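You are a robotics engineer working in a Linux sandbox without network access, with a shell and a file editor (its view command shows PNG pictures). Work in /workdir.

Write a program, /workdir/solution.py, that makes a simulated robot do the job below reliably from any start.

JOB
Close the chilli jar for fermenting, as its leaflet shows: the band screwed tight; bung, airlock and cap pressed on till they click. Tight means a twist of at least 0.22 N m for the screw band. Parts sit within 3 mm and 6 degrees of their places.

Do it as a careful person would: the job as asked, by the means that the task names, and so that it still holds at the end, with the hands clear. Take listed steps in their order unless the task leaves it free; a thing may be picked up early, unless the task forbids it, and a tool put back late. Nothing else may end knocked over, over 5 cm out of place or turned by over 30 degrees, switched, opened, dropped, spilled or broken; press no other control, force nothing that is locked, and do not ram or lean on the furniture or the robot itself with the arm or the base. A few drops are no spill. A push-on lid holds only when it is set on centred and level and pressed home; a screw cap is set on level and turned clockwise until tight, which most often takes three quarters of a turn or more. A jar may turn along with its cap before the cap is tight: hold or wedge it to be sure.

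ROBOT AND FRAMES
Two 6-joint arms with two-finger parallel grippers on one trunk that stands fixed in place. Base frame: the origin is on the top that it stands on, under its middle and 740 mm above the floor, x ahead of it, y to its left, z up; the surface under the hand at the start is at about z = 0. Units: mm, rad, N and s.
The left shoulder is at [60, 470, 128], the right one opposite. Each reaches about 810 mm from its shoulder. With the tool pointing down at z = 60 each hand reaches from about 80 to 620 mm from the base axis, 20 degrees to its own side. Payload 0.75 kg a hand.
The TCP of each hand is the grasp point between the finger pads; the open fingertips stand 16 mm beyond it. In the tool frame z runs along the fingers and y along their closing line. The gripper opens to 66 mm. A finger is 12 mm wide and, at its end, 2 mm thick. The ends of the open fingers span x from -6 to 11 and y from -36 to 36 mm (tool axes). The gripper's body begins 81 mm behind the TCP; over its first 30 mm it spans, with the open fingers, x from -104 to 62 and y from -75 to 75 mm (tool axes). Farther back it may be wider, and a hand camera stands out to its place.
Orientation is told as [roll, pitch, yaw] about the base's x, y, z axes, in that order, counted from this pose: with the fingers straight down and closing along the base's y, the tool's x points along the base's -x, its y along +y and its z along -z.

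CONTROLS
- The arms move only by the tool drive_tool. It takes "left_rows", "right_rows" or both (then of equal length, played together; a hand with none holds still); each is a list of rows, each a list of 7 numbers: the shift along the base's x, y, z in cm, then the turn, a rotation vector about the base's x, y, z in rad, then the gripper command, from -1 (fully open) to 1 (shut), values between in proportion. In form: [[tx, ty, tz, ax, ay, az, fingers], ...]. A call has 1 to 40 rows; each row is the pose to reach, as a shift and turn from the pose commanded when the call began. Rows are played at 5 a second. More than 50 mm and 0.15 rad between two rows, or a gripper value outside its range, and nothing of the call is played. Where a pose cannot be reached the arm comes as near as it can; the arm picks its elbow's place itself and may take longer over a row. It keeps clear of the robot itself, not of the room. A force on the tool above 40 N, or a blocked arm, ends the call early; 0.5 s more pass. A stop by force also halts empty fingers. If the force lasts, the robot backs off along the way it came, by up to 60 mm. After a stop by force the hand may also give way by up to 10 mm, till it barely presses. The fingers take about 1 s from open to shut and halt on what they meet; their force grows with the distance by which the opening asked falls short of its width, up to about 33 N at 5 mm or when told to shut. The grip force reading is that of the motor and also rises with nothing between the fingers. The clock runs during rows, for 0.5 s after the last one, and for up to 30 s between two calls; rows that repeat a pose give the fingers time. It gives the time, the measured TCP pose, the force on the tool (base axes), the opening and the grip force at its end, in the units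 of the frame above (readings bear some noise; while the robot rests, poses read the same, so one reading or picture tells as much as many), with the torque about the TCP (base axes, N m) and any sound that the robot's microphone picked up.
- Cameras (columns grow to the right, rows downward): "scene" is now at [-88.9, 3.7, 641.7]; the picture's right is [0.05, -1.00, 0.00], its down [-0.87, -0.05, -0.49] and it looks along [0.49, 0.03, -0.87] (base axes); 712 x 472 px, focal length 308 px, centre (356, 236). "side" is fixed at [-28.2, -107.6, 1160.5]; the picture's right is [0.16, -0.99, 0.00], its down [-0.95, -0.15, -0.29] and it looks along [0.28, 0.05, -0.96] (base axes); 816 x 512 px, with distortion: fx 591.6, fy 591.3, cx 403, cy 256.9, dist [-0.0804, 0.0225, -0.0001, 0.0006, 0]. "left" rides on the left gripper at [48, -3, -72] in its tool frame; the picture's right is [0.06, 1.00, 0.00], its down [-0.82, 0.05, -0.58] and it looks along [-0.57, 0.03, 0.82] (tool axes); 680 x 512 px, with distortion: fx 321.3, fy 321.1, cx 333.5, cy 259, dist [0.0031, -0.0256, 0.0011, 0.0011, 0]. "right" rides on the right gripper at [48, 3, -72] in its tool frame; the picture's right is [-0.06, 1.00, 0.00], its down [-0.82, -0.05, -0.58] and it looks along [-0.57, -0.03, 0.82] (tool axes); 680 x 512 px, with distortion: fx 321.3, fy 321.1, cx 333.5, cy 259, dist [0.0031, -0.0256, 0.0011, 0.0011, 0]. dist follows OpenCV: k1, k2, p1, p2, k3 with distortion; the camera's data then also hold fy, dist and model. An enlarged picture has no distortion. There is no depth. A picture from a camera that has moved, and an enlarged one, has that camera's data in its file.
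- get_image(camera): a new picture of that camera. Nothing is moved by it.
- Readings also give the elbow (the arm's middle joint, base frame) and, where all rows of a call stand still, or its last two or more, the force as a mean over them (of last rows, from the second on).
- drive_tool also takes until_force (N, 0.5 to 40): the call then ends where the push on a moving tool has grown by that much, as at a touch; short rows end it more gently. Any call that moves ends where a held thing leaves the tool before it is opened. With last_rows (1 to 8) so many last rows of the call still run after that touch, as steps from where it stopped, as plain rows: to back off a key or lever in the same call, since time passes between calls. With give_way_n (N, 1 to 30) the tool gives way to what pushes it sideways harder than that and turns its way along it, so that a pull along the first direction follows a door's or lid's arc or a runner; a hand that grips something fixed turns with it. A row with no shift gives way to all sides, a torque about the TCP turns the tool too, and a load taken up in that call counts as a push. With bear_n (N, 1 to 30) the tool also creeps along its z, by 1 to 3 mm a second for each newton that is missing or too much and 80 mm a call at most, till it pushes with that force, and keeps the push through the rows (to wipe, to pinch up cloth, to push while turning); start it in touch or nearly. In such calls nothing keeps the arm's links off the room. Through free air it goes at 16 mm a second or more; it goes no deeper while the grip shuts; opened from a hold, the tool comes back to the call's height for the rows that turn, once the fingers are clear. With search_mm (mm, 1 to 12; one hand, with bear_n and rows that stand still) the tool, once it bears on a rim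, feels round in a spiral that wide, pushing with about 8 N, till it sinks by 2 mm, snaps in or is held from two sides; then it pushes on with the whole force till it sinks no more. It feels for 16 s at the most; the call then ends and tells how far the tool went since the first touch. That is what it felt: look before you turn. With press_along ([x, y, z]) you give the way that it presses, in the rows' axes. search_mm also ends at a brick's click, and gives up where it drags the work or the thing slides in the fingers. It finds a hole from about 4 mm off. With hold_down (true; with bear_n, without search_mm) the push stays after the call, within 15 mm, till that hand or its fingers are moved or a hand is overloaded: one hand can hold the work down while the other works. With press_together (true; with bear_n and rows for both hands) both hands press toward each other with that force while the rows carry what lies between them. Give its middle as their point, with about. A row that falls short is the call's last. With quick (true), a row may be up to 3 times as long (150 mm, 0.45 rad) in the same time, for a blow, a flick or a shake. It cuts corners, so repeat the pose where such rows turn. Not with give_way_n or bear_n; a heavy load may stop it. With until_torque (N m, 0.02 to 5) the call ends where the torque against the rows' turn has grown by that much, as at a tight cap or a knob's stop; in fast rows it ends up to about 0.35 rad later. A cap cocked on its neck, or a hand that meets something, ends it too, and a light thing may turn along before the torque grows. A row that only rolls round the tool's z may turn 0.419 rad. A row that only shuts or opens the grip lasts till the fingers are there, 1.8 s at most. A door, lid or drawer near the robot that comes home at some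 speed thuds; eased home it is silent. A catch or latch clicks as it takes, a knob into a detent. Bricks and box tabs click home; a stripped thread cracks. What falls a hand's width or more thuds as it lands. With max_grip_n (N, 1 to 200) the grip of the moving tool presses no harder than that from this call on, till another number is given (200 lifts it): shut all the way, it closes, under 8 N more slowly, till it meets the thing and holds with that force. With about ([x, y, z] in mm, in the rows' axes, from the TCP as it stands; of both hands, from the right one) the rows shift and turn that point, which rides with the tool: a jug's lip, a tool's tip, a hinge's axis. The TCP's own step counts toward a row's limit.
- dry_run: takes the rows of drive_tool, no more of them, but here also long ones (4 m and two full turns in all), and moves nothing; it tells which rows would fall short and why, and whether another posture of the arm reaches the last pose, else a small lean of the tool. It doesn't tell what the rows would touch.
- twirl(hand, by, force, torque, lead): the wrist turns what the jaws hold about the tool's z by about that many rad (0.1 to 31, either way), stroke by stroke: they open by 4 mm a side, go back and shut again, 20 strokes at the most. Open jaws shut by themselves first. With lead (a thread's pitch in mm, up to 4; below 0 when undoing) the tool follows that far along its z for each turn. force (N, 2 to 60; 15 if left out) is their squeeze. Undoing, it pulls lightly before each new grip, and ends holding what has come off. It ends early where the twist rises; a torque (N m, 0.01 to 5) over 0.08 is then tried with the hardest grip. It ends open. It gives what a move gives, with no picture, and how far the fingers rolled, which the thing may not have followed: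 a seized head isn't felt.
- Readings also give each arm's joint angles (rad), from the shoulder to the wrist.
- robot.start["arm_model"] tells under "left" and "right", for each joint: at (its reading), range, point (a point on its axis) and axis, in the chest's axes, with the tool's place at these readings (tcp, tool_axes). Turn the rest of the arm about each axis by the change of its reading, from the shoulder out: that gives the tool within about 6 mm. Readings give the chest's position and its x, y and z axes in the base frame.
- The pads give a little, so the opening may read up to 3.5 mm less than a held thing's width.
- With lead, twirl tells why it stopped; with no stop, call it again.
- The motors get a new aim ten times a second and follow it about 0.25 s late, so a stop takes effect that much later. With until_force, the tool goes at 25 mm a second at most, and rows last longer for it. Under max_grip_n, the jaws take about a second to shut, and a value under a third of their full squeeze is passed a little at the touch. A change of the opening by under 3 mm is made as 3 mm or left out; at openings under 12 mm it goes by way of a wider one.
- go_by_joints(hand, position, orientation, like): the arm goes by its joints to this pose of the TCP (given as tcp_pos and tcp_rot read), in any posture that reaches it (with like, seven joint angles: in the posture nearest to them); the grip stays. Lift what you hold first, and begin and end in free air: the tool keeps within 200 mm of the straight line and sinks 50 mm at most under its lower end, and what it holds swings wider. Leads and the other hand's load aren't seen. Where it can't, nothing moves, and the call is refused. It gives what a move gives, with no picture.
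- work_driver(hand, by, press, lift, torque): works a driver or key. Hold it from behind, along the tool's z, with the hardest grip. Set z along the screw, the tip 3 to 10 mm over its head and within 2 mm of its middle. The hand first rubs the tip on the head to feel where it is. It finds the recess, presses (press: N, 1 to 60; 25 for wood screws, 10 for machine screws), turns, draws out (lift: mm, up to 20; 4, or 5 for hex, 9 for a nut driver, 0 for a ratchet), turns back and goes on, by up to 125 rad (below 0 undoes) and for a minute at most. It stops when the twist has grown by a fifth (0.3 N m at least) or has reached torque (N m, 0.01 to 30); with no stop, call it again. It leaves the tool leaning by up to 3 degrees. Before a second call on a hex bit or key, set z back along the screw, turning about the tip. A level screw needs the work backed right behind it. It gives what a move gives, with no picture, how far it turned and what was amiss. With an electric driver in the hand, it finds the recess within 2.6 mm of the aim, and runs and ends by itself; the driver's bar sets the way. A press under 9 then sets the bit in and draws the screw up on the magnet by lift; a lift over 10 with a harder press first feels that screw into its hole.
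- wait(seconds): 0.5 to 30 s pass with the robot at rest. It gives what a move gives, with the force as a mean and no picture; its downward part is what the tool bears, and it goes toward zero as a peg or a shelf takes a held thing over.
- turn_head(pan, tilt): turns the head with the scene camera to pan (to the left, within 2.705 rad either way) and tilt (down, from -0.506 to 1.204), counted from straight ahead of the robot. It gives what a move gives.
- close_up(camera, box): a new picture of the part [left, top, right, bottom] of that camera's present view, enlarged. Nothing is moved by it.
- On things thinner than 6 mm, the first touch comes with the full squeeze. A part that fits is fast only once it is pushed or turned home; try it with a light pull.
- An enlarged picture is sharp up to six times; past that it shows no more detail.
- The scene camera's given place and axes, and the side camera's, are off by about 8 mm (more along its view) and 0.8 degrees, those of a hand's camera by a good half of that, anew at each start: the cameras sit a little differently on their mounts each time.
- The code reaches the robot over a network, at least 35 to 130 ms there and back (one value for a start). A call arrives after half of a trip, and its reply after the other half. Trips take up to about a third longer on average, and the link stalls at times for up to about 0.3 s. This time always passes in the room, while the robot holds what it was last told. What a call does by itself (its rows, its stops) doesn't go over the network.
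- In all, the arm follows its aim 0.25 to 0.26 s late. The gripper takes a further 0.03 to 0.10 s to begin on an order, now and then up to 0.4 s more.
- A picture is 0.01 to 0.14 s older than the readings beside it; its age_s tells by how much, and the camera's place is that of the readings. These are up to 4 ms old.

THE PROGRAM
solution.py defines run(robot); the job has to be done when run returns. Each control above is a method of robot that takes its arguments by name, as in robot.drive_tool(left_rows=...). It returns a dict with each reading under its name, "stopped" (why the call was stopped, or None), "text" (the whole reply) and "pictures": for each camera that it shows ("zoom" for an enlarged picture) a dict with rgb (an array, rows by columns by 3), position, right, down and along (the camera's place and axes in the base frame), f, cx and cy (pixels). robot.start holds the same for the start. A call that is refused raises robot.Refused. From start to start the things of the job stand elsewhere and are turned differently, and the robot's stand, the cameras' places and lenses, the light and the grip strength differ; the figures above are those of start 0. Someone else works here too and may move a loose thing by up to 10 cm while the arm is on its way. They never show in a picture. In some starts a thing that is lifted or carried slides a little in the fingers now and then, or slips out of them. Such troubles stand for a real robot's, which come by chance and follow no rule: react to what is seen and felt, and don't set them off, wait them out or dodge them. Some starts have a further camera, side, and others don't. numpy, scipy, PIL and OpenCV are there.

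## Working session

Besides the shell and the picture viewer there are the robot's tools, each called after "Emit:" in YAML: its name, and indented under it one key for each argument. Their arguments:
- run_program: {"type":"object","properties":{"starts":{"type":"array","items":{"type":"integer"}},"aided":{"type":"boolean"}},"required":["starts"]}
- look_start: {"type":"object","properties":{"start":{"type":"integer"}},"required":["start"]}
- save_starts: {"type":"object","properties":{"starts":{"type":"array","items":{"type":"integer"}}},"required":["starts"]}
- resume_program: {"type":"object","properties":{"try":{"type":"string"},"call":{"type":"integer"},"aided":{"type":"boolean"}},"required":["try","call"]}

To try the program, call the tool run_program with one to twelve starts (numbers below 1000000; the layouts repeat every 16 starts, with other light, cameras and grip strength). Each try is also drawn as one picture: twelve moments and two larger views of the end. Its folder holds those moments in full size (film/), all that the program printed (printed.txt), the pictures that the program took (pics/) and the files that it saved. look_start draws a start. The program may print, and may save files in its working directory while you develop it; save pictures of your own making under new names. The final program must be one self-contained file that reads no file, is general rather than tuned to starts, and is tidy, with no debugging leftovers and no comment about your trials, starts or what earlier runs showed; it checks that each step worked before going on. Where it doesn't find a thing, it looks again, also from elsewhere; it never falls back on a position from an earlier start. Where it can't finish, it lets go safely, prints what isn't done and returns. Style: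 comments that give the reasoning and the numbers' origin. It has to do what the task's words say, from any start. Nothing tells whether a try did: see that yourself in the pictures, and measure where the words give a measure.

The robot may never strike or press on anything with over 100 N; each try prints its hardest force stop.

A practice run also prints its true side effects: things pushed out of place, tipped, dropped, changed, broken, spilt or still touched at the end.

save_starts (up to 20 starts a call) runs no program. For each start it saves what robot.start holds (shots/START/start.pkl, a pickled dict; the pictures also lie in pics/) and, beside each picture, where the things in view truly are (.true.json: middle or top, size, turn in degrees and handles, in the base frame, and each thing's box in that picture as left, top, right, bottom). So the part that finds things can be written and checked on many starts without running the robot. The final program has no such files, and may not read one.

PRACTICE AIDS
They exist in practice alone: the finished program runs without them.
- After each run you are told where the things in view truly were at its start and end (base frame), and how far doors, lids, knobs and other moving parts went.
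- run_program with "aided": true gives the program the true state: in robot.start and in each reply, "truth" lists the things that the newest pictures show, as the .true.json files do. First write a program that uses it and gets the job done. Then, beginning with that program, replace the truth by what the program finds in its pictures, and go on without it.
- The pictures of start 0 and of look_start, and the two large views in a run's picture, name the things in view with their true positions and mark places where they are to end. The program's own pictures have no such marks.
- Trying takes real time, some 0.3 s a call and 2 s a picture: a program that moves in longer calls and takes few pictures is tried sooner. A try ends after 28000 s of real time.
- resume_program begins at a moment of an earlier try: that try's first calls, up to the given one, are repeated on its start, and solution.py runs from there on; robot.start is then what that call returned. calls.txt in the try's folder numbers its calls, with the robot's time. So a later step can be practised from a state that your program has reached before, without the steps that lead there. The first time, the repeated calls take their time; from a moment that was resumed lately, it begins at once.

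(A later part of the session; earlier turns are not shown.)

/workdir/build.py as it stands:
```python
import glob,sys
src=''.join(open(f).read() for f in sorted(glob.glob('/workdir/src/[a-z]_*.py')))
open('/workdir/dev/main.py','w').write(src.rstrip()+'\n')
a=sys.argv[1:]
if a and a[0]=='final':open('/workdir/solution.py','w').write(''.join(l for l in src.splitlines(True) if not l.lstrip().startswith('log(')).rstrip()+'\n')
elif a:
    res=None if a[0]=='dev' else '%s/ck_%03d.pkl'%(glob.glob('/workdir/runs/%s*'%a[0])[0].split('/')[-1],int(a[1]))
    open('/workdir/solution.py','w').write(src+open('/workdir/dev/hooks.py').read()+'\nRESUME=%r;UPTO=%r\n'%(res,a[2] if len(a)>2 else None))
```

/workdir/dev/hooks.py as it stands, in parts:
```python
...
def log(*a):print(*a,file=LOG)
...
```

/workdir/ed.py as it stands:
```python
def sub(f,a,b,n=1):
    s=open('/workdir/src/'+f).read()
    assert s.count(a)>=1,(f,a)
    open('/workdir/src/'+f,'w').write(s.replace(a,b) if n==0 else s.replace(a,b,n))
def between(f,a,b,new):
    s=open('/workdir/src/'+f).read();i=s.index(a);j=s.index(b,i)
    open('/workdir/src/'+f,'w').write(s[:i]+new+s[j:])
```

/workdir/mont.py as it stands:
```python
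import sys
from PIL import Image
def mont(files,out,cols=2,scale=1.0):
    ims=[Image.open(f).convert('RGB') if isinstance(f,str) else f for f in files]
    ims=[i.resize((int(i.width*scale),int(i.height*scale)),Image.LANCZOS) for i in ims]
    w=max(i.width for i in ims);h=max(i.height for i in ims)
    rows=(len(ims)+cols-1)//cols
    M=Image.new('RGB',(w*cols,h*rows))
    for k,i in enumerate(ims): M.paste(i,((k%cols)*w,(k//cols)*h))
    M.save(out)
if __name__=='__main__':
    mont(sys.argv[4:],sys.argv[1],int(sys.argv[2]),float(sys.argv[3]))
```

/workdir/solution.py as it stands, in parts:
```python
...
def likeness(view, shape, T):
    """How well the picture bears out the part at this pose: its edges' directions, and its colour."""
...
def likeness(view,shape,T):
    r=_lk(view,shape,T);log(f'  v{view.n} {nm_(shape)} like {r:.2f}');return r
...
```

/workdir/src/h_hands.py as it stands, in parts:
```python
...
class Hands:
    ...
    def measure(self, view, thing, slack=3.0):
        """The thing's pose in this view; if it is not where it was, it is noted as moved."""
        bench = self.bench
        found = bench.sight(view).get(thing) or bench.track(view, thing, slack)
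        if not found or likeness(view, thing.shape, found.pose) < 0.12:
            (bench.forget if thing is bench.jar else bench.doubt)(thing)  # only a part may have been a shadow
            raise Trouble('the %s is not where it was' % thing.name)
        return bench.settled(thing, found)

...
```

```bash
cd /workdir && cat dev/e4e.py; cat dev/off.py; ls runs | tail -40; grep -a -B4 "not where it was" runs/05[0-6]*/log.txt | cut -c1-230 | head -150
```

```text
from off import *
from multiprocessing import Pool
sh=SHAPES['airlock']
def cases():
    for run in sorted(glob.glob('/workdir/runs/0[45]*')):
        if not os.path.exists(run+'/log.txt') or not glob.glob(run+'/v/*.pkl'):continue
        L=open(run+'/log.txt',errors='replace').read().split('\n');got=None
        for l in L:
            if l.startswith('PICK airlock'):got={}
            elif l.startswith(('STEP','TROUBLE','LOWER')):
                if got and l.startswith('LOWER'):
                    for k,(n,T) in enumerate(got.items()):yield run,n,T,k
                got=None
            elif got is not None:
                m=re.match(r'\s+v(\d+) airlock sup .* at \[(.*?)\] ax \[(.*?)\]',l)
                if m and int(m[1]) not in got:
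                    ax=unit(np.array(m[3].split(),float))
                    if abs(ax[2])<0.2:got[int(m[1])]=laid(ax,np.array(m[2].split(),float))
def one(c):
    run,n,T,k=c
    try:v=load(run,n)
    except Exception as e:return None
    v.solids=[s for s in v.solids if s[0] is not sh]
    a=fit(v,sh,T,[3]*3+[0.05]*2)
    o=a.pose@pose(DOWNWARD,Z*82)
    b=fit(v,sh,slide(v,sh,o,8)[1],[3]*3+[0.05]*2)
    if not b.share:return None
    ag=lambda P:(agreement(v,sh,P)[1]-0.25).sum()
    def stem(P):
        pts=outline(v,sh,P)[0];e=agreement(v,sh,P)[1];m=pts[:,2]<15
        return (e[m]-0.25).sum(),m.sum()
    return os.path.basename(run),n,k,a.support-b.support,ag(a.pose)-ag(b.pose),likeness(v,sh,a.pose)-likeness(v,sh,b.pose),*stem(a.pose),*stem(b.pose)
if __name__=='__main__':
    C=list(cases());print(len(C))
    with Pool(2) as p:R=[r for r in p.map(one,C) if r]
    pickle.dump(R,open('/workdir/tmp/e4e.pkl','wb'))
    for k in (0,1):
        A=np.array([r[3:] for r in R if r[2]==k and '159' not in r[0]])
        print(k,len(A));print(np.percentile(A,[0,2,5,25,50,100],axis=0))
    for r in R:
        if '159' in r[0] or r[3]<0.02 or r[4]<5 or r[6]-r[8]<3:print(r[:3],np.array(r[3:]))
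import sys;sys.path.insert(0,'/workdir/dev');sys.path.insert(0,'/workdir')
from main import *
import main,glob,json,pickle,re,time,os
from PIL import Image
from mont import mont
np.set_printoptions(precision=2,suppress=True,linewidth=220)
LONG={'jar':'chilli jar','weight':'stoneware weight','seal':'rubber seal','insert':'lid insert','band':'screw band','bung':'rubber bung','airlock':'airlock','float':'airlock float','cap':'airlock cap'}
def truth(s):return {x['name']:x for x in json.load(open(f'/workdir/shots/{s%16}/pics/000_scene.true.json'))['things']}
def load(run,n):
    fs=[g for g in sorted(glob.glob(f'{run}/pics/*.png')) if '/000_' not in g];k=numbers(run).index(n);sm=lambda g:np.array(Image.open(g).convert('RGB').resize((64,48)),float)
    ref=sm(f'{run}/v/{n:03d}.jpg');f=min(fs[max(k-3,0):k+5],key=lambda g:np.abs(sm(g)-ref).mean());p=json.load(open(f[:-4]+'.json'));p['rgb']=np.array(Image.open(f).convert('RGB'))
    d=pickle.load(open(f'{run}/v/{n:03d}.pkl','rb'));v=View(p,d['camera'],d['stance']);v.pose=d['pose'];v.n=n;v.d=d
    v.blocked=np.unpackbits(d['blocked'])[:v.blocked.size].reshape(v.blocked.shape).copy()
    v.solids=[(SHAPES.get(k,FILLING),T) for k,T in d['solids']];return v
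def numbers(run):return [int(os.path.basename(f)[:3]) for f in sorted(glob.glob(run+'/v/*.pkl')) if '/000.' not in f]
def draw(v,items,crop=None):
    im=v.rgb.copy()
    for sh,T in items:
        for p in outline(v,sh,T)[1][::2]:cv2.circle(im,tuple(np.round(p*8).astype(int)),5,(0,255,0),-1,cv2.LINE_AA,3)
    return Image.fromarray(im)
053_start124
053_start125
053_start126
053_start127
054_start128
054_start129
054_start130
054_start131
054_start132
054_start133
054_start134
054_start135
054_start136
054_start137
054_start138
054_start139
055_start140
055_start141
055_start142
055_start143
055_start144
055_start145
055_start146
055_start147
055_start148
055_start149
055_start150
055_start151
056_start152
056_start153
056_start154
056_start155
056_start156
056_start157
056_start158
056_start159
056_start160
056_start161
056_start162
056_start163
runs/050_start100/log.txt-  v195 band sup 0.03 sh 1.00 at [336.5 334.3  -0.6] ax [ 0.1 -0.4 57.3] d [ 1.3 -0.8 -0.6]
runs/050_start100/log.txt-  v195 band like 0.01
runs/050_start100/log.txt-  v195 band sup 0.03 sh 0.98 at [341.4 340.4   2.1] ax [ 0.1 -0.  57.3] d [-0.  -0.4  0.1]
runs/050_start100/log.txt-  v195 band like 0.01
runs/050_start100/log.txt:TROUBLE the band is not where it was
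--
runs/050_start105/log.txt-  v93 jar like -0.00
runs/050_start105/log.txt-  v93 float sup 0.73 sh 0.60 at [216.4 -11.4   0.7] ax [ 0.4  0.4 57.3] d [-0.   0.   0.6]
runs/050_start105/log.txt-  v93 jar sup 0.03 sh 0.75 at [293.  146.2   2. ] ax [ 0.5  0.4 57.3] d [-0.2  0.3 -0.9]
runs/050_start105/log.txt-  v93 jar like -0.00
runs/050_start105/log.txt:TROUBLE the jar is not where it was
--
runs/050_start107/log.txt-  v305 jar like 0.71
runs/050_start107/log.txt-  #306 t496 l n7 [  -2.      0.86 -113.52]  p [275.6, 7.7, 75.8] F [0.8, -1.8, 3.3] T [0.04, 0.06, -0.08] w 65.9 0.0
runs/050_start107/log.txt-  v307 bung sup 0.08 sh 1.00 at [261.6 -55.1  55.5] ax [  0.1  -0.3 -57.3] d [-0.6 -0.1  1.3]
runs/050_start107/log.txt-  v307 bung like 0.01
runs/050_start107/log.txt:TROUBLE the bung is not where it was
--
runs/050_start109/log.txt-  v426 float sup 0.01 sh 1.00 at [ 225.4 -111.4   -3.1] ax [ 0.   0.  57.3] d [ 0.  0. -0.]
runs/050_start109/log.txt-  v426 float like 0.00
runs/050_start109/log.txt-  v426 float sup 0.00 sh 1.00 at [ 224.8 -108.6   -7.1] ax [ 0.1  0.  57.3] d [ 0.4  0.1 -0. ]
runs/050_start109/log.txt-  v426 float like 0.00
runs/050_start109/log.txt:TROUBLE the float is not where it was
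--
runs/050_start110/log.txt-  v158 seal like 0.04
runs/050_start110/log.txt-  v158 bung sup 0.41 sh 0.61 at [375.2 241.5  -0.1] ax [-0.9 -0.  57.3] d [ 0.7  0.1 -0.5]
runs/050_start110/log.txt-  v158 seal sup 0.25 sh 0.83 at [355.7 239.6   5.2] ax [ 1.1  3.  57.2] d [ 3.5 -2.6  5.6]
runs/050_start110/log.txt-  v158 seal like 0.04
runs/050_start110/log.txt:TROUBLE the seal is not where it was
--
runs/050_start110/log.txt-  #185 t283 l n2 [ 2.89 -1.27  1.17]  p [331.6, 246.4, 49.8] F [-1.1, 2.2, -4.5] T [-0.05, 0.06, -0.07] w 65.9 0.1
runs/050_start110/log.txt-  v186 seal sup 0.27 sh 0.83 at [353.3 241.6   4.7] ax [ 1.2  3.1 57.2] d [3.6 0.4 1.2]
runs/050_start110/log.txt-  v186 bung sup 0.43 sh 0.77 at [375.3 240.8  -0.2] ax [-0.9 -0.3 57.3] d [ 0.2  0.4 -0.2]
runs/050_start110/log.txt-  v186 seal like 0.05
runs/050_start110/log.txt:TROUBLE the seal is not where it was
--
runs/050_start110/log.txt-  #212 t318 l n4 [ -0.29  13.06 -37.17]  p [329.4, 235.1, 50.1] F [0.7, -2.1, 4.2] T [0.03, 0.06, 0.11] w 65.9 0.1
runs/050_start110/log.txt-  v213 seal sup 0.28 sh 0.80 at [350.  240.6   6.1] ax [ 1.1  3.2 57.2] d [2.5 2.1 2.6]
runs/050_start110/log.txt-  v213 bung sup 0.40 sh 0.99 at [375.3 240.4  -0.1] ax [-0.6 -0.4 57.3] d [0.2 0.1 0. ]
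runs/050_start110/log.txt-  v213 seal like 0.05
runs/050_start110/log.txt:TROUBLE the seal is not where it was
--
runs/050_start110/log.txt-  v240 seal like 0.04
runs/050_start110/log.txt-  v240 bung sup 0.39 sh 0.98 at [375.  240.4  -0.5] ax [-0.5 -0.6 57.3] d [ 0.   0.1 -0.4]
runs/050_start110/log.txt-  v240 seal sup 0.25 sh 0.74 at [346.7 240.8   4.2] ax [ 1.3  2.6 57.2] d [ 1.6  3.5 -1.2]
runs/050_start110/log.txt-  v240 seal like 0.05
runs/050_start110/log.txt:TROUBLE the seal is not where it was
--
runs/050_start110/log.txt-  v267 seal like 0.04
runs/050_start110/log.txt-  v267 bung sup 0.41 sh 0.55 at [375.7 240.8  -1.1] ax [-0.8 -0.1 57.3] d [ 0.9  0.3 -0.9]
runs/050_start110/log.txt-  v267 seal sup 0.22 sh 0.83 at [356.2 239.    3.9] ax [ 1.   1.3 57.3] d [ 3.2 -2.6  3.4]
runs/050_start110/log.txt-  v267 seal like 0.05
runs/050_start110/log.txt:TROUBLE the seal is not where it was
--
runs/050_start110/log.txt-  #292 t426 l n3 [  0.8    6.35 -29.22]  p [330.3, 240.9, 57.8] F [0.6, -2.0, 3.8] T [0.06, 0.04, 0.09] w 65.9 0.1
runs/050_start110/log.txt-  v293 seal sup 0.25 sh 0.82 at [353.5 242.2   2.9] ax [ 1.2  3.1 57.2] d [ 3.7  0.9 -0.5]
runs/050_start110/log.txt-  v293 bung sup 0.42 sh 0.73 at [375.4 240.8  -0.9] ax [-0.7 -0.4 57.3] d [ 0.4  0.5 -0.5]
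runs/050_start110/log.txt-  v293 seal like 0.05
runs/050_start110/log.txt:TROUBLE the seal is not where it was
--
runs/050_start110/log.txt-  #319 t461 l n4 [ -7.62  -0.23 -32.4 ]  p [347.6, 212.3, 58.0] F [1.5, 0.0, 2.9] T [0.02, 0.11, -0.02] w 65.9 0.0
runs/050_start110/log.txt-  v320 seal sup 0.26 sh 0.78 at [344.5 237.6   3.2] ax [ 1.4  1.4 57.3] d [-2.6  2.  -0.3]
runs/050_start110/log.txt-  v320 bung sup 0.41 sh 0.99 at [375.2 240.   -1. ] ax [-0.2 -0.4 57.3] d [-0.2  0.1 -0.4]
runs/050_start110/log.txt-  v320 seal like 0.05
runs/050_start110/log.txt:TROUBLE the seal is not where it was
--
runs/050_start110/log.txt-  v347 seal like 0.05
runs/050_start110/log.txt-  v347 bung sup 0.41 sh 0.84 at [376.  240.6  -1.4] ax [-0.8 -0.2 57.3] d [ 0.8  0.1 -0.9]
runs/050_start110/log.txt-  v347 seal sup 0.23 sh 0.76 at [358.2 236.3   2.2] ax [ 0.9  3.1 57.2] d [ 3.2 -2.3  0.8]
runs/050_start110/log.txt-  v347 seal like 0.05
runs/050_start110/log.txt:TROUBLE the seal is not where it was
--
runs/050_start110/log.txt-  #374 t533 l n2 [ 0.97 -7.94 11.18]  p [329.3, 228.1, 58.3] F [-0.3, 1.6, -5.2] T [-0.05, -0.04, 0.01] w 65.9 0.0
runs/050_start110/log.txt-  v375 seal sup 0.27 sh 0.75 at [350.2 241.6   3.9] ax [ 1.1  3.1 57.2] d [1.8 2.3 0.5]
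runs/050_start110/log.txt-  v375 bung sup 0.40 sh 0.98 at [375.4 240.4  -1.3] ax [-0.5 -0.4 57.3] d [ 0.1  0.3 -0.6]
runs/050_start110/log.txt-  v375 seal like 0.05
runs/050_start110/log.txt:TROUBLE the seal is not where it was
--
runs/050_start110/log.txt-  #403 t572 l n2 [ 2.19 -1.96  1.74]  p [335.9, 221.8, 51.2] F [0.0, -0.1, -4.5] T [0.01, 0.09, -0.07] w 65.9 0.0
runs/050_start110/log.txt-  v404 seal sup 0.27 sh 0.78 at [347.5 239.8   4.4] ax [ 1.   2.9 57.2] d [-0.4  2.7  1. ]
runs/050_start110/log.txt-  v404 bung sup 0.41 sh 0.99 at [375.6 240.3  -1.5] ax [-0.4 -0.5 57.3] d [ 0.1  0.1 -0.6]
runs/050_start110/log.txt-  v404 seal like 0.05
runs/050_start110/log.txt:TROUBLE the seal is not where it was
--
runs/050_start110/log.txt-  v432 seal like 0.05
runs/050_start110/log.txt-  v432 bung sup 0.42 sh 0.80 at [375.8 240.3  -1.8] ax [-0.8 -0.2 57.3] d [ 0.7 -0.1 -0.8]
runs/050_start110/log.txt-  v432 seal sup 0.24 sh 0.75 at [358.2 236.    1.8] ax [ 0.9  3.1 57.2] d [-0.3 -0.  -0.6]
runs/050_start110/log.txt-  v432 seal like 0.05
runs/050_start110/log.txt:TROUBLE the seal is not where it was
--
runs/050_start111/log.txt-  v83 weight sup 0.02 sh 1.00 at [ 240.6 -106.9   -5.1] ax [-0.1 -0.  57.3] d [-1.  -0.1 -0. ]
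runs/050_start111/log.txt-  v83 weight like 0.00
runs/050_start111/log.txt-  v83 weight sup 0.04 sh 1.00 at [230.2 -88.4   8. ] ax [ 1.3 -1.1 57.3] d [3.2 0.1 0.9]
runs/050_start111/log.txt-  v83 weight like 0.03
runs/050_start111/log.txt:TROUBLE the weight is not where it was
--
runs/050_start111/log.txt-  v186 insert sup 0.55 sh 0.84 at [388.1 139.1  -0.7] ax [-0.1  0.1 57.3] d [ 1.1  1.  -0.4]
runs/050_start111/log.txt-  v186 float sup 0.62 sh 1.00 at [140.6 145.6  -1.9] ax [-0.3 -0.1 57.3] d [ 0.8  0.8 -1.8]
runs/050_start111/log.txt-  v186 jar sup 0.07 sh 1.00 at [212.6 173.3   0.5] ax [ 0.1 -0.3 57.3] d [-2.1 -0.  -0.9]
runs/050_start111/log.txt-  v186 jar like 0.01
runs/050_start111/log.txt:TROUBLE the jar is not where it was
--
runs/050_start112/log.txt-  #299 t505 l n4 [-15.74  -6.01 -39.06]  p [114.0, 308.3, 68.7] F [2.5, 0.1, 3.3] T [0.09, 0.0, -0.15] w 66.0 0.0
runs/050_start112/log.txt-  #300 t506 l n2 [0.63 2.51 3.99]  p [112.7, 311.0, 70.5] F [0.3, -5.3, 0.1] T [-0.06, -0.09, 0.06] w 66.0 0.1
runs/050_start112/log.txt-  v301 bung sup 0.32 sh 1.00 at [129.6 325.1  28.4] ax [-45.8  31.3 -14.4] d [ 2.   0.2 -0.5]
runs/050_start112/log.txt-  v301 bung like 0.05
runs/050_start112/log.txt:TROUBLE the bung is not where it was
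--
runs/050_start112/log.txt-  v323 bung like 0.58
runs/050_start112/log.txt-  #324 t554 l n4 [-17.63 -10.12 -40.2 ]  p [110.1, 306.2, 69.2] F [2.0, 0.2, 3.4] T [0.06, -0.01, -0.12] w 66.0 0.1
runs/050_start112/log.txt-  v325 bung sup 0.09 sh 1.00 at [125.7 325.   28.9] ax [-47.8  31.6   0.7] d [-0.5  1.5 -0.4]
runs/050_start112/log.txt-  v325 bung like 0.03
runs/050_start112/log.txt:TROUBLE the bung is not where it was
--
runs/050_start112/log.txt-  v338 jar like 0.72
runs/050_start112/log.txt-  #339 t589 l n5 [ -1.55   2.11 -61.69]  p [147.9, 301.3, 100.4] F [0.2, -2.3, 2.8] T [0.1, 0.06, 0.06] w 66.0 0.1
runs/050_start112/log.txt-  v340 bung sup 0.10 sh 1.00 at [125.9 328.8  28.4] ax [-47.1  32.6   0.7] d [ 0.1 -0.4  0.7]
runs/050_start112/log.txt-  v340 bung like 0.01
runs/050_start112/log.txt:TROUBLE the bung is not where it was
--
runs/050_start112/log.txt-  #356 t628 l n4 [-13.2   -2.17 -39.4 ]  p [109.6, 304.8, 69.0] F [1.6, -1.1, 2.5] T [0.06, 0.03, 0.05] w 66.0 0.0
runs/050_start112/log.txt-  #357 t629 l n2 [ 0.06 -7.42  4.11]  p [107.9, 303.3, 68.7] F [-0.4, 5.0, -1.4] T [0.09, -0.02, -0.11] w 66.0 0.1
runs/050_start112/log.txt-  v358 bung sup 0.09 sh 1.00 at [125.5 316.1  31.3] ax [-49.   29.6   2.1] d [-1.   0.2 -0.2]
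runs/050_start112/log.txt-  v358 bung like 0.03
runs/050_start112/log.txt:TROUBLE the bung is not where it was
--
runs/050_start112/log.txt-  v371 jar like 0.72
runs/050_start112/log.txt-  #372 t666 l n5 [ -0.86   5.37 -62.16]  p [143.6, 298.7, 98.4] F [-0.8, -1.8, 3.9] T [0.09, 0.07, 0.08] w 66.0 0.0
runs/050_start112/log.txt-  v373 bung sup 0.11 sh 1.00 at [127.1 325.5  24.7] ax [-46.1  34.   -1.1] d [ 2.  -2.9 -1.9]
runs/050_start112/log.txt-  v373 bung like 0.00
runs/050_start112/log.txt:TROUBLE the bung is not where it was
--
runs/050_start112/log.txt-  v386 jar like 0.72
runs/050_start112/log.txt-  #387 t704 l n5 [  1.11  -2.11 -61.16]  p [94.4, 292.9, 107.6] F [-0.5, -0.8, 3.6] T [0.12, 0.06, -0.04] w 66.0 0.2
runs/050_start112/log.txt-  v388 bung sup 0.32 sh 1.00 at [123.  320.8  30.2] ax [-46.6  32.2  -8.3] d [ 1.4 -0.3 -0.8]
runs/050_start112/log.txt-  v388 bung like 0.04
runs/050_start112/log.txt:TROUBLE the bung is not where it was
--
runs/050_start112/log.txt-  v423 jar like 0.72
runs/050_start112/log.txt-  #424 t774 l n5 [ -0.49   3.11 -60.43]  p [141.4, 293.5, 99.0] F [0.6, -1.7, 3.0] T [0.09, 0.07, 0.07] w 65.8 0.1
runs/050_start112/log.txt-  v425 bung sup 0.09 sh 1.00 at [123.6 327.8  27.6] ax [-46.1  34.    0.8] d [-0.3 -0.4  0.5]
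runs/050_start112/log.txt-  v425 bung like 0.01
runs/050_start112/log.txt:TROUBLE the bung is not where it was
--
runs/050_start112/log.txt-  v440 bung like 0.58
runs/050_start112/log.txt-  #441 t812 l n5 [-26.47 -19.25 -38.63]  p [113.9, 310.0, 67.3] F [1.8, 0.2, 3.1] T [0.06, -0.02, -0.15] w 65.8 0.1
runs/050_start112/log.txt-  v442 bung sup 0.09 sh 0.99 at [128.3 318.5  30.1] ax [-47.7  31.8  -0.5] d [-1.6 -1.6  0.6]
runs/050_start112/log.txt-  v442 bung like 0.03
runs/050_start112/log.txt:TROUBLE the bung is not where it was
--
```

```bash
cd /workdir && cat > tmp/q.py <<'EOF'
import glob,re,os
rows=[]
for f in sorted(glob.glob('runs/0[3-5]*/log.txt')):
    L=open(f,errors='replace').read().split('\n')
    for i,l in enumerate(L):
        m=re.match(r'TROUBLE the (\w+) is not where it was',l)
        if m:
            name=m[1];sup=like=None;sl=None
            for k in range(i-1,max(i-14,0),-1):
                a=re.match(r'\s+v(\d+) %s like (\S+)'%name,L[k])
                if a and like is None: like=float(a[2]);v=a[1]
                a=re.match(r'\s+v(\d+) %s sup (\S+) sh (\S+) (.*)'%name,L[k])
                if a and sup is None: sup=float(a[2]);sl=L[k];break
            rows.append((os.path.basename(os.path.dirname(f)),name,sup,like,sl))
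for r in rows:
    if r[2] is not None and (r[1]=='airlock' or r[2]>0.25) and '050_start110' not in r[0]:print(r[0],r[3],r[4])
EOF
python3 tmp/q.py | cut -c1-200; ls -d runs/*/v | wc -l
```

```text
030_start49 None   v335 jar sup 0.79 sh 0.03 at [183.   40.3  -0.5] ax [ 0.  -0.  57.3] d [ 0.1  0.  -0. ]
030_start49 None   v342 jar sup 0.87 sh 0.03 at [182.7  40.1  -0.5] ax [ 0.1 -0.1 57.3] d [ 0.1  0.1 -0.5]
030_start49 0.76   v448 jar sup 0.55 sh 1.00 at [184.1  40.2  -3. ] ax [ 0.2 -0.  57.3] d [  5.8   0.4 -13.3]
030_start49 0.76   v454 jar sup 0.56 sh 1.00 at [183.9  40.3  -2.8] ax [ 0.2 -0.  57.3] d [  5.7  -0.1 -13.1]
030_start49 0.77   v498 jar sup 0.56 sh 1.00 at [183.8  40.2  -2.5] ax [ 0.2 -0.  57.3] d [  5.5  -0.1 -12.9]
030_start49 0.76   v506 jar sup 0.56 sh 1.00 at [183.8  40.2  -2.6] ax [ 0.2 -0.  57.3] d [  5.6  -0.1 -12.9]
030_start49 0.77   v560 jar sup 0.56 sh 1.00 at [183.7  40.2  -2.3] ax [ 0.1  0.  57.3] d [  5.5  -0.1 -12.7]
030_start49 0.77   v572 jar sup 0.55 sh 1.00 at [183.8  40.1  -2.6] ax [ 0.2  0.  57.3] d [ 0.5 -0.1 -2.9]
030_start50 None   v199 jar sup 0.54 sh 0.10 at [248.9 173.5   0.7] ax [ 1.   0.7 57.3] d [-2.7 -1.5  0.1]
030_start50 None   v208 jar sup 0.50 sh 0.10 at [251.2 174.    0.4] ax [-0.2  0.5 57.3] d [-0.3 -0.3  0.3]
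030_start50 None   v217 jar sup 0.50 sh 0.12 at [249.2 174.2   1. ] ax [ 0.9  0.5 57.3] d [-1.3 -0.8  0.5]
030_start50 None   v433 airlock sup 0.06 sh 1.00 at [234.5 262.2  28.3] ax [-55.7 -13.1  -2.2] d [ 0.3 -1.4  0.1]
030_start50 0.76   v468 jar sup 0.59 sh 1.00 at [253.9 175.3  -3.9] ax [ 0.3 -0.2 57.3] d [-2.   0.1  4.4]
030_start50 0.76   v517 jar sup 0.59 sh 1.00 at [253.9 175.4  -3.9] ax [ 0.3 -0.2 57.3] d [-2.   0.2  4.3]
030_start50 0.75   v525 jar sup 0.59 sh 1.00 at [253.9 175.4  -3.9] ax [ 0.3 -0.2 57.3] d [-2.   0.2  4.4]
034_start52 None   v315 airlock sup 0.01 sh 1.00 at [301.3 -70.6  21. ] ax [-14.6 -55.4  -0.4] d [ 0.4 -0.7 -0.4]
034_start57 None   v397 airlock sup 0.19 sh 1.00 at [173.   28.4   6.4] ax [-57.1   2.2  -3.9] d [ 0.8 -0.7 -2.5]
034_start57 None   v417 airlock sup 0.24 sh 1.00 at [166.   30.1  14.8] ax [-57.3   1.8  -0.1] d [ 0.6 -0.7 -1.5]
050_start112 0.05   v301 bung sup 0.32 sh 1.00 at [129.6 325.1  28.4] ax [-45.8  31.3 -14.4] d [ 2.   0.2 -0.5]
050_start112 0.04   v388 bung sup 0.32 sh 1.00 at [123.  320.8  30.2] ax [-46.6  32.2  -8.3] d [ 1.4 -0.3 -0.8]
050_start112 0.04   v456 bung sup 0.31 sh 1.00 at [124.3 322.4  28.7] ax [-46.5  32.4  -8.2] d [ 1.2 -0.7 -0.3]
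053_start117 0.02   v681 airlock sup 0.10 sh 1.00 at [406.2  56.   41.8] ax [-57.3  -0.8   1.9] d [ 0.5 -1.7  0.6]
053_start117 0.17   v844 airlock sup 0.19 sh 1.00 at [339.   28.4  39.2] ax [57.2  1.1 -2.3] d [-0.1  0.7 -1.1]
054_start130 0.06   v325 airlock sup 0.33 sh 1.00 at [231.9 251.9  15.7] ax [-56.  -12.    0.4] d [ 0.7 -0.3 -0.7]
054_start130 0.06   v339 airlock sup 0.33 sh 1.00 at [231.9 251.8  15.8] ax [-56.1 -11.7   0.4] d [ 0.6 -0.4 -0.6]
054_start130 0.07   v359 airlock sup 0.33 sh 1.00 at [231.6 251.6  15.7] ax [-56.1 -11.8   0.4] d [ 0.3 -0.  -0.3]
056_start159 0.05   v761 airlock sup 0.12 sh 0.96 at [207.4  90.2 106.6] ax [ 0.7 -0.4 57.3] d [-1.7 -1.7  0.1]
056_start162 0.08   v350 airlock sup 0.39 sh 1.00 at [232.1 250.4  16. ] ax [-55.9 -12.5   0.2] d [ 1.5  0.8 -1. ]
056_start162 0.07   v370 airlock sup 0.38 sh 1.00 at [232.1 250.7  15.9] ax [-55.9 -12.5   0.2] d [ 0.4  0.5 -0.6]
056_start162 0.07   v390 airlock sup 0.39 sh 1.00 at [231.8 250.5  15.8] ax [-55.9 -12.4   0.3] d [ 0.2  0.1 -0.1]
056_start162 0.0   v410 airlock sup 0.17 sh 1.00 at [278.6 334.6  39.8] ax [-55.6 -13.7   0.1] d [0.1 0.9 0.9]
056_start163 0.01   v427 airlock sup 0.06 sh 1.00 at [184.9 -31.7  23.3] ax [ 29.5 -49.1   0.7] d [ 0.1 -0.1 -0.2]
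139
```

```bash
cd /workdir && cat > tmp/e.py <<'EOF'
from ed import sub
sub('h_hands.py', """        if not found or likeness(view, thing.shape, found.pose) < 0.12:
""", """        # The clear airlock takes on the colour of what is behind it; no stray edges give its outline a support of 0.28.
        outlined = found and thing.name == 'airlock' and found.support > 0.28
        if not found or not outlined and likeness(view, thing.shape, found.pose) < 0.12:
""")
EOF
PYTHONPATH=. python3 tmp/e.py && python3 build.py final && grep -n "log(" solution.py; python3 -c "import ast;ast.parse(open('solution.py').read())"; wc solution.py; diff solution.py tmp/final_055.py; cp solution.py tmp/final_057.py
```

```text
410:            self.tints['mat'] = ramp(np.abs(np.log(light)), 0.5, 0.3) * ramp(saturation, 0.35, 0.25)
  2006  13980 107466 solution.py
1266,1269c1266
<         # One that stands is turned on the spot; one that lies about its widest stretch, which is what a wrong fit has hit.
<         radii, heights = thing.shape.section.T
<         wide = heights if abs(T[2, 2]) > 0.9 else heights[radii > 0.9 * thing.shape.radius]
<         other = T @ pose(DOWNWARD, Z * (wide.min() + wide.max()))
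---
>         other = T @ pose(DOWNWARD, Z * thing.shape.height)
1525,1527c1522
<         # The clear airlock takes on the colour of what is behind it; no stray edges give its outline a support of 0.28.
<         outlined = found and thing.name == 'airlock' and found.support > 0.28
<         if not found or not outlined and likeness(view, thing.shape, found.pose) < 0.12:
---
>         if not found or likeness(view, thing.shape, found.pose) < 0.12:
```

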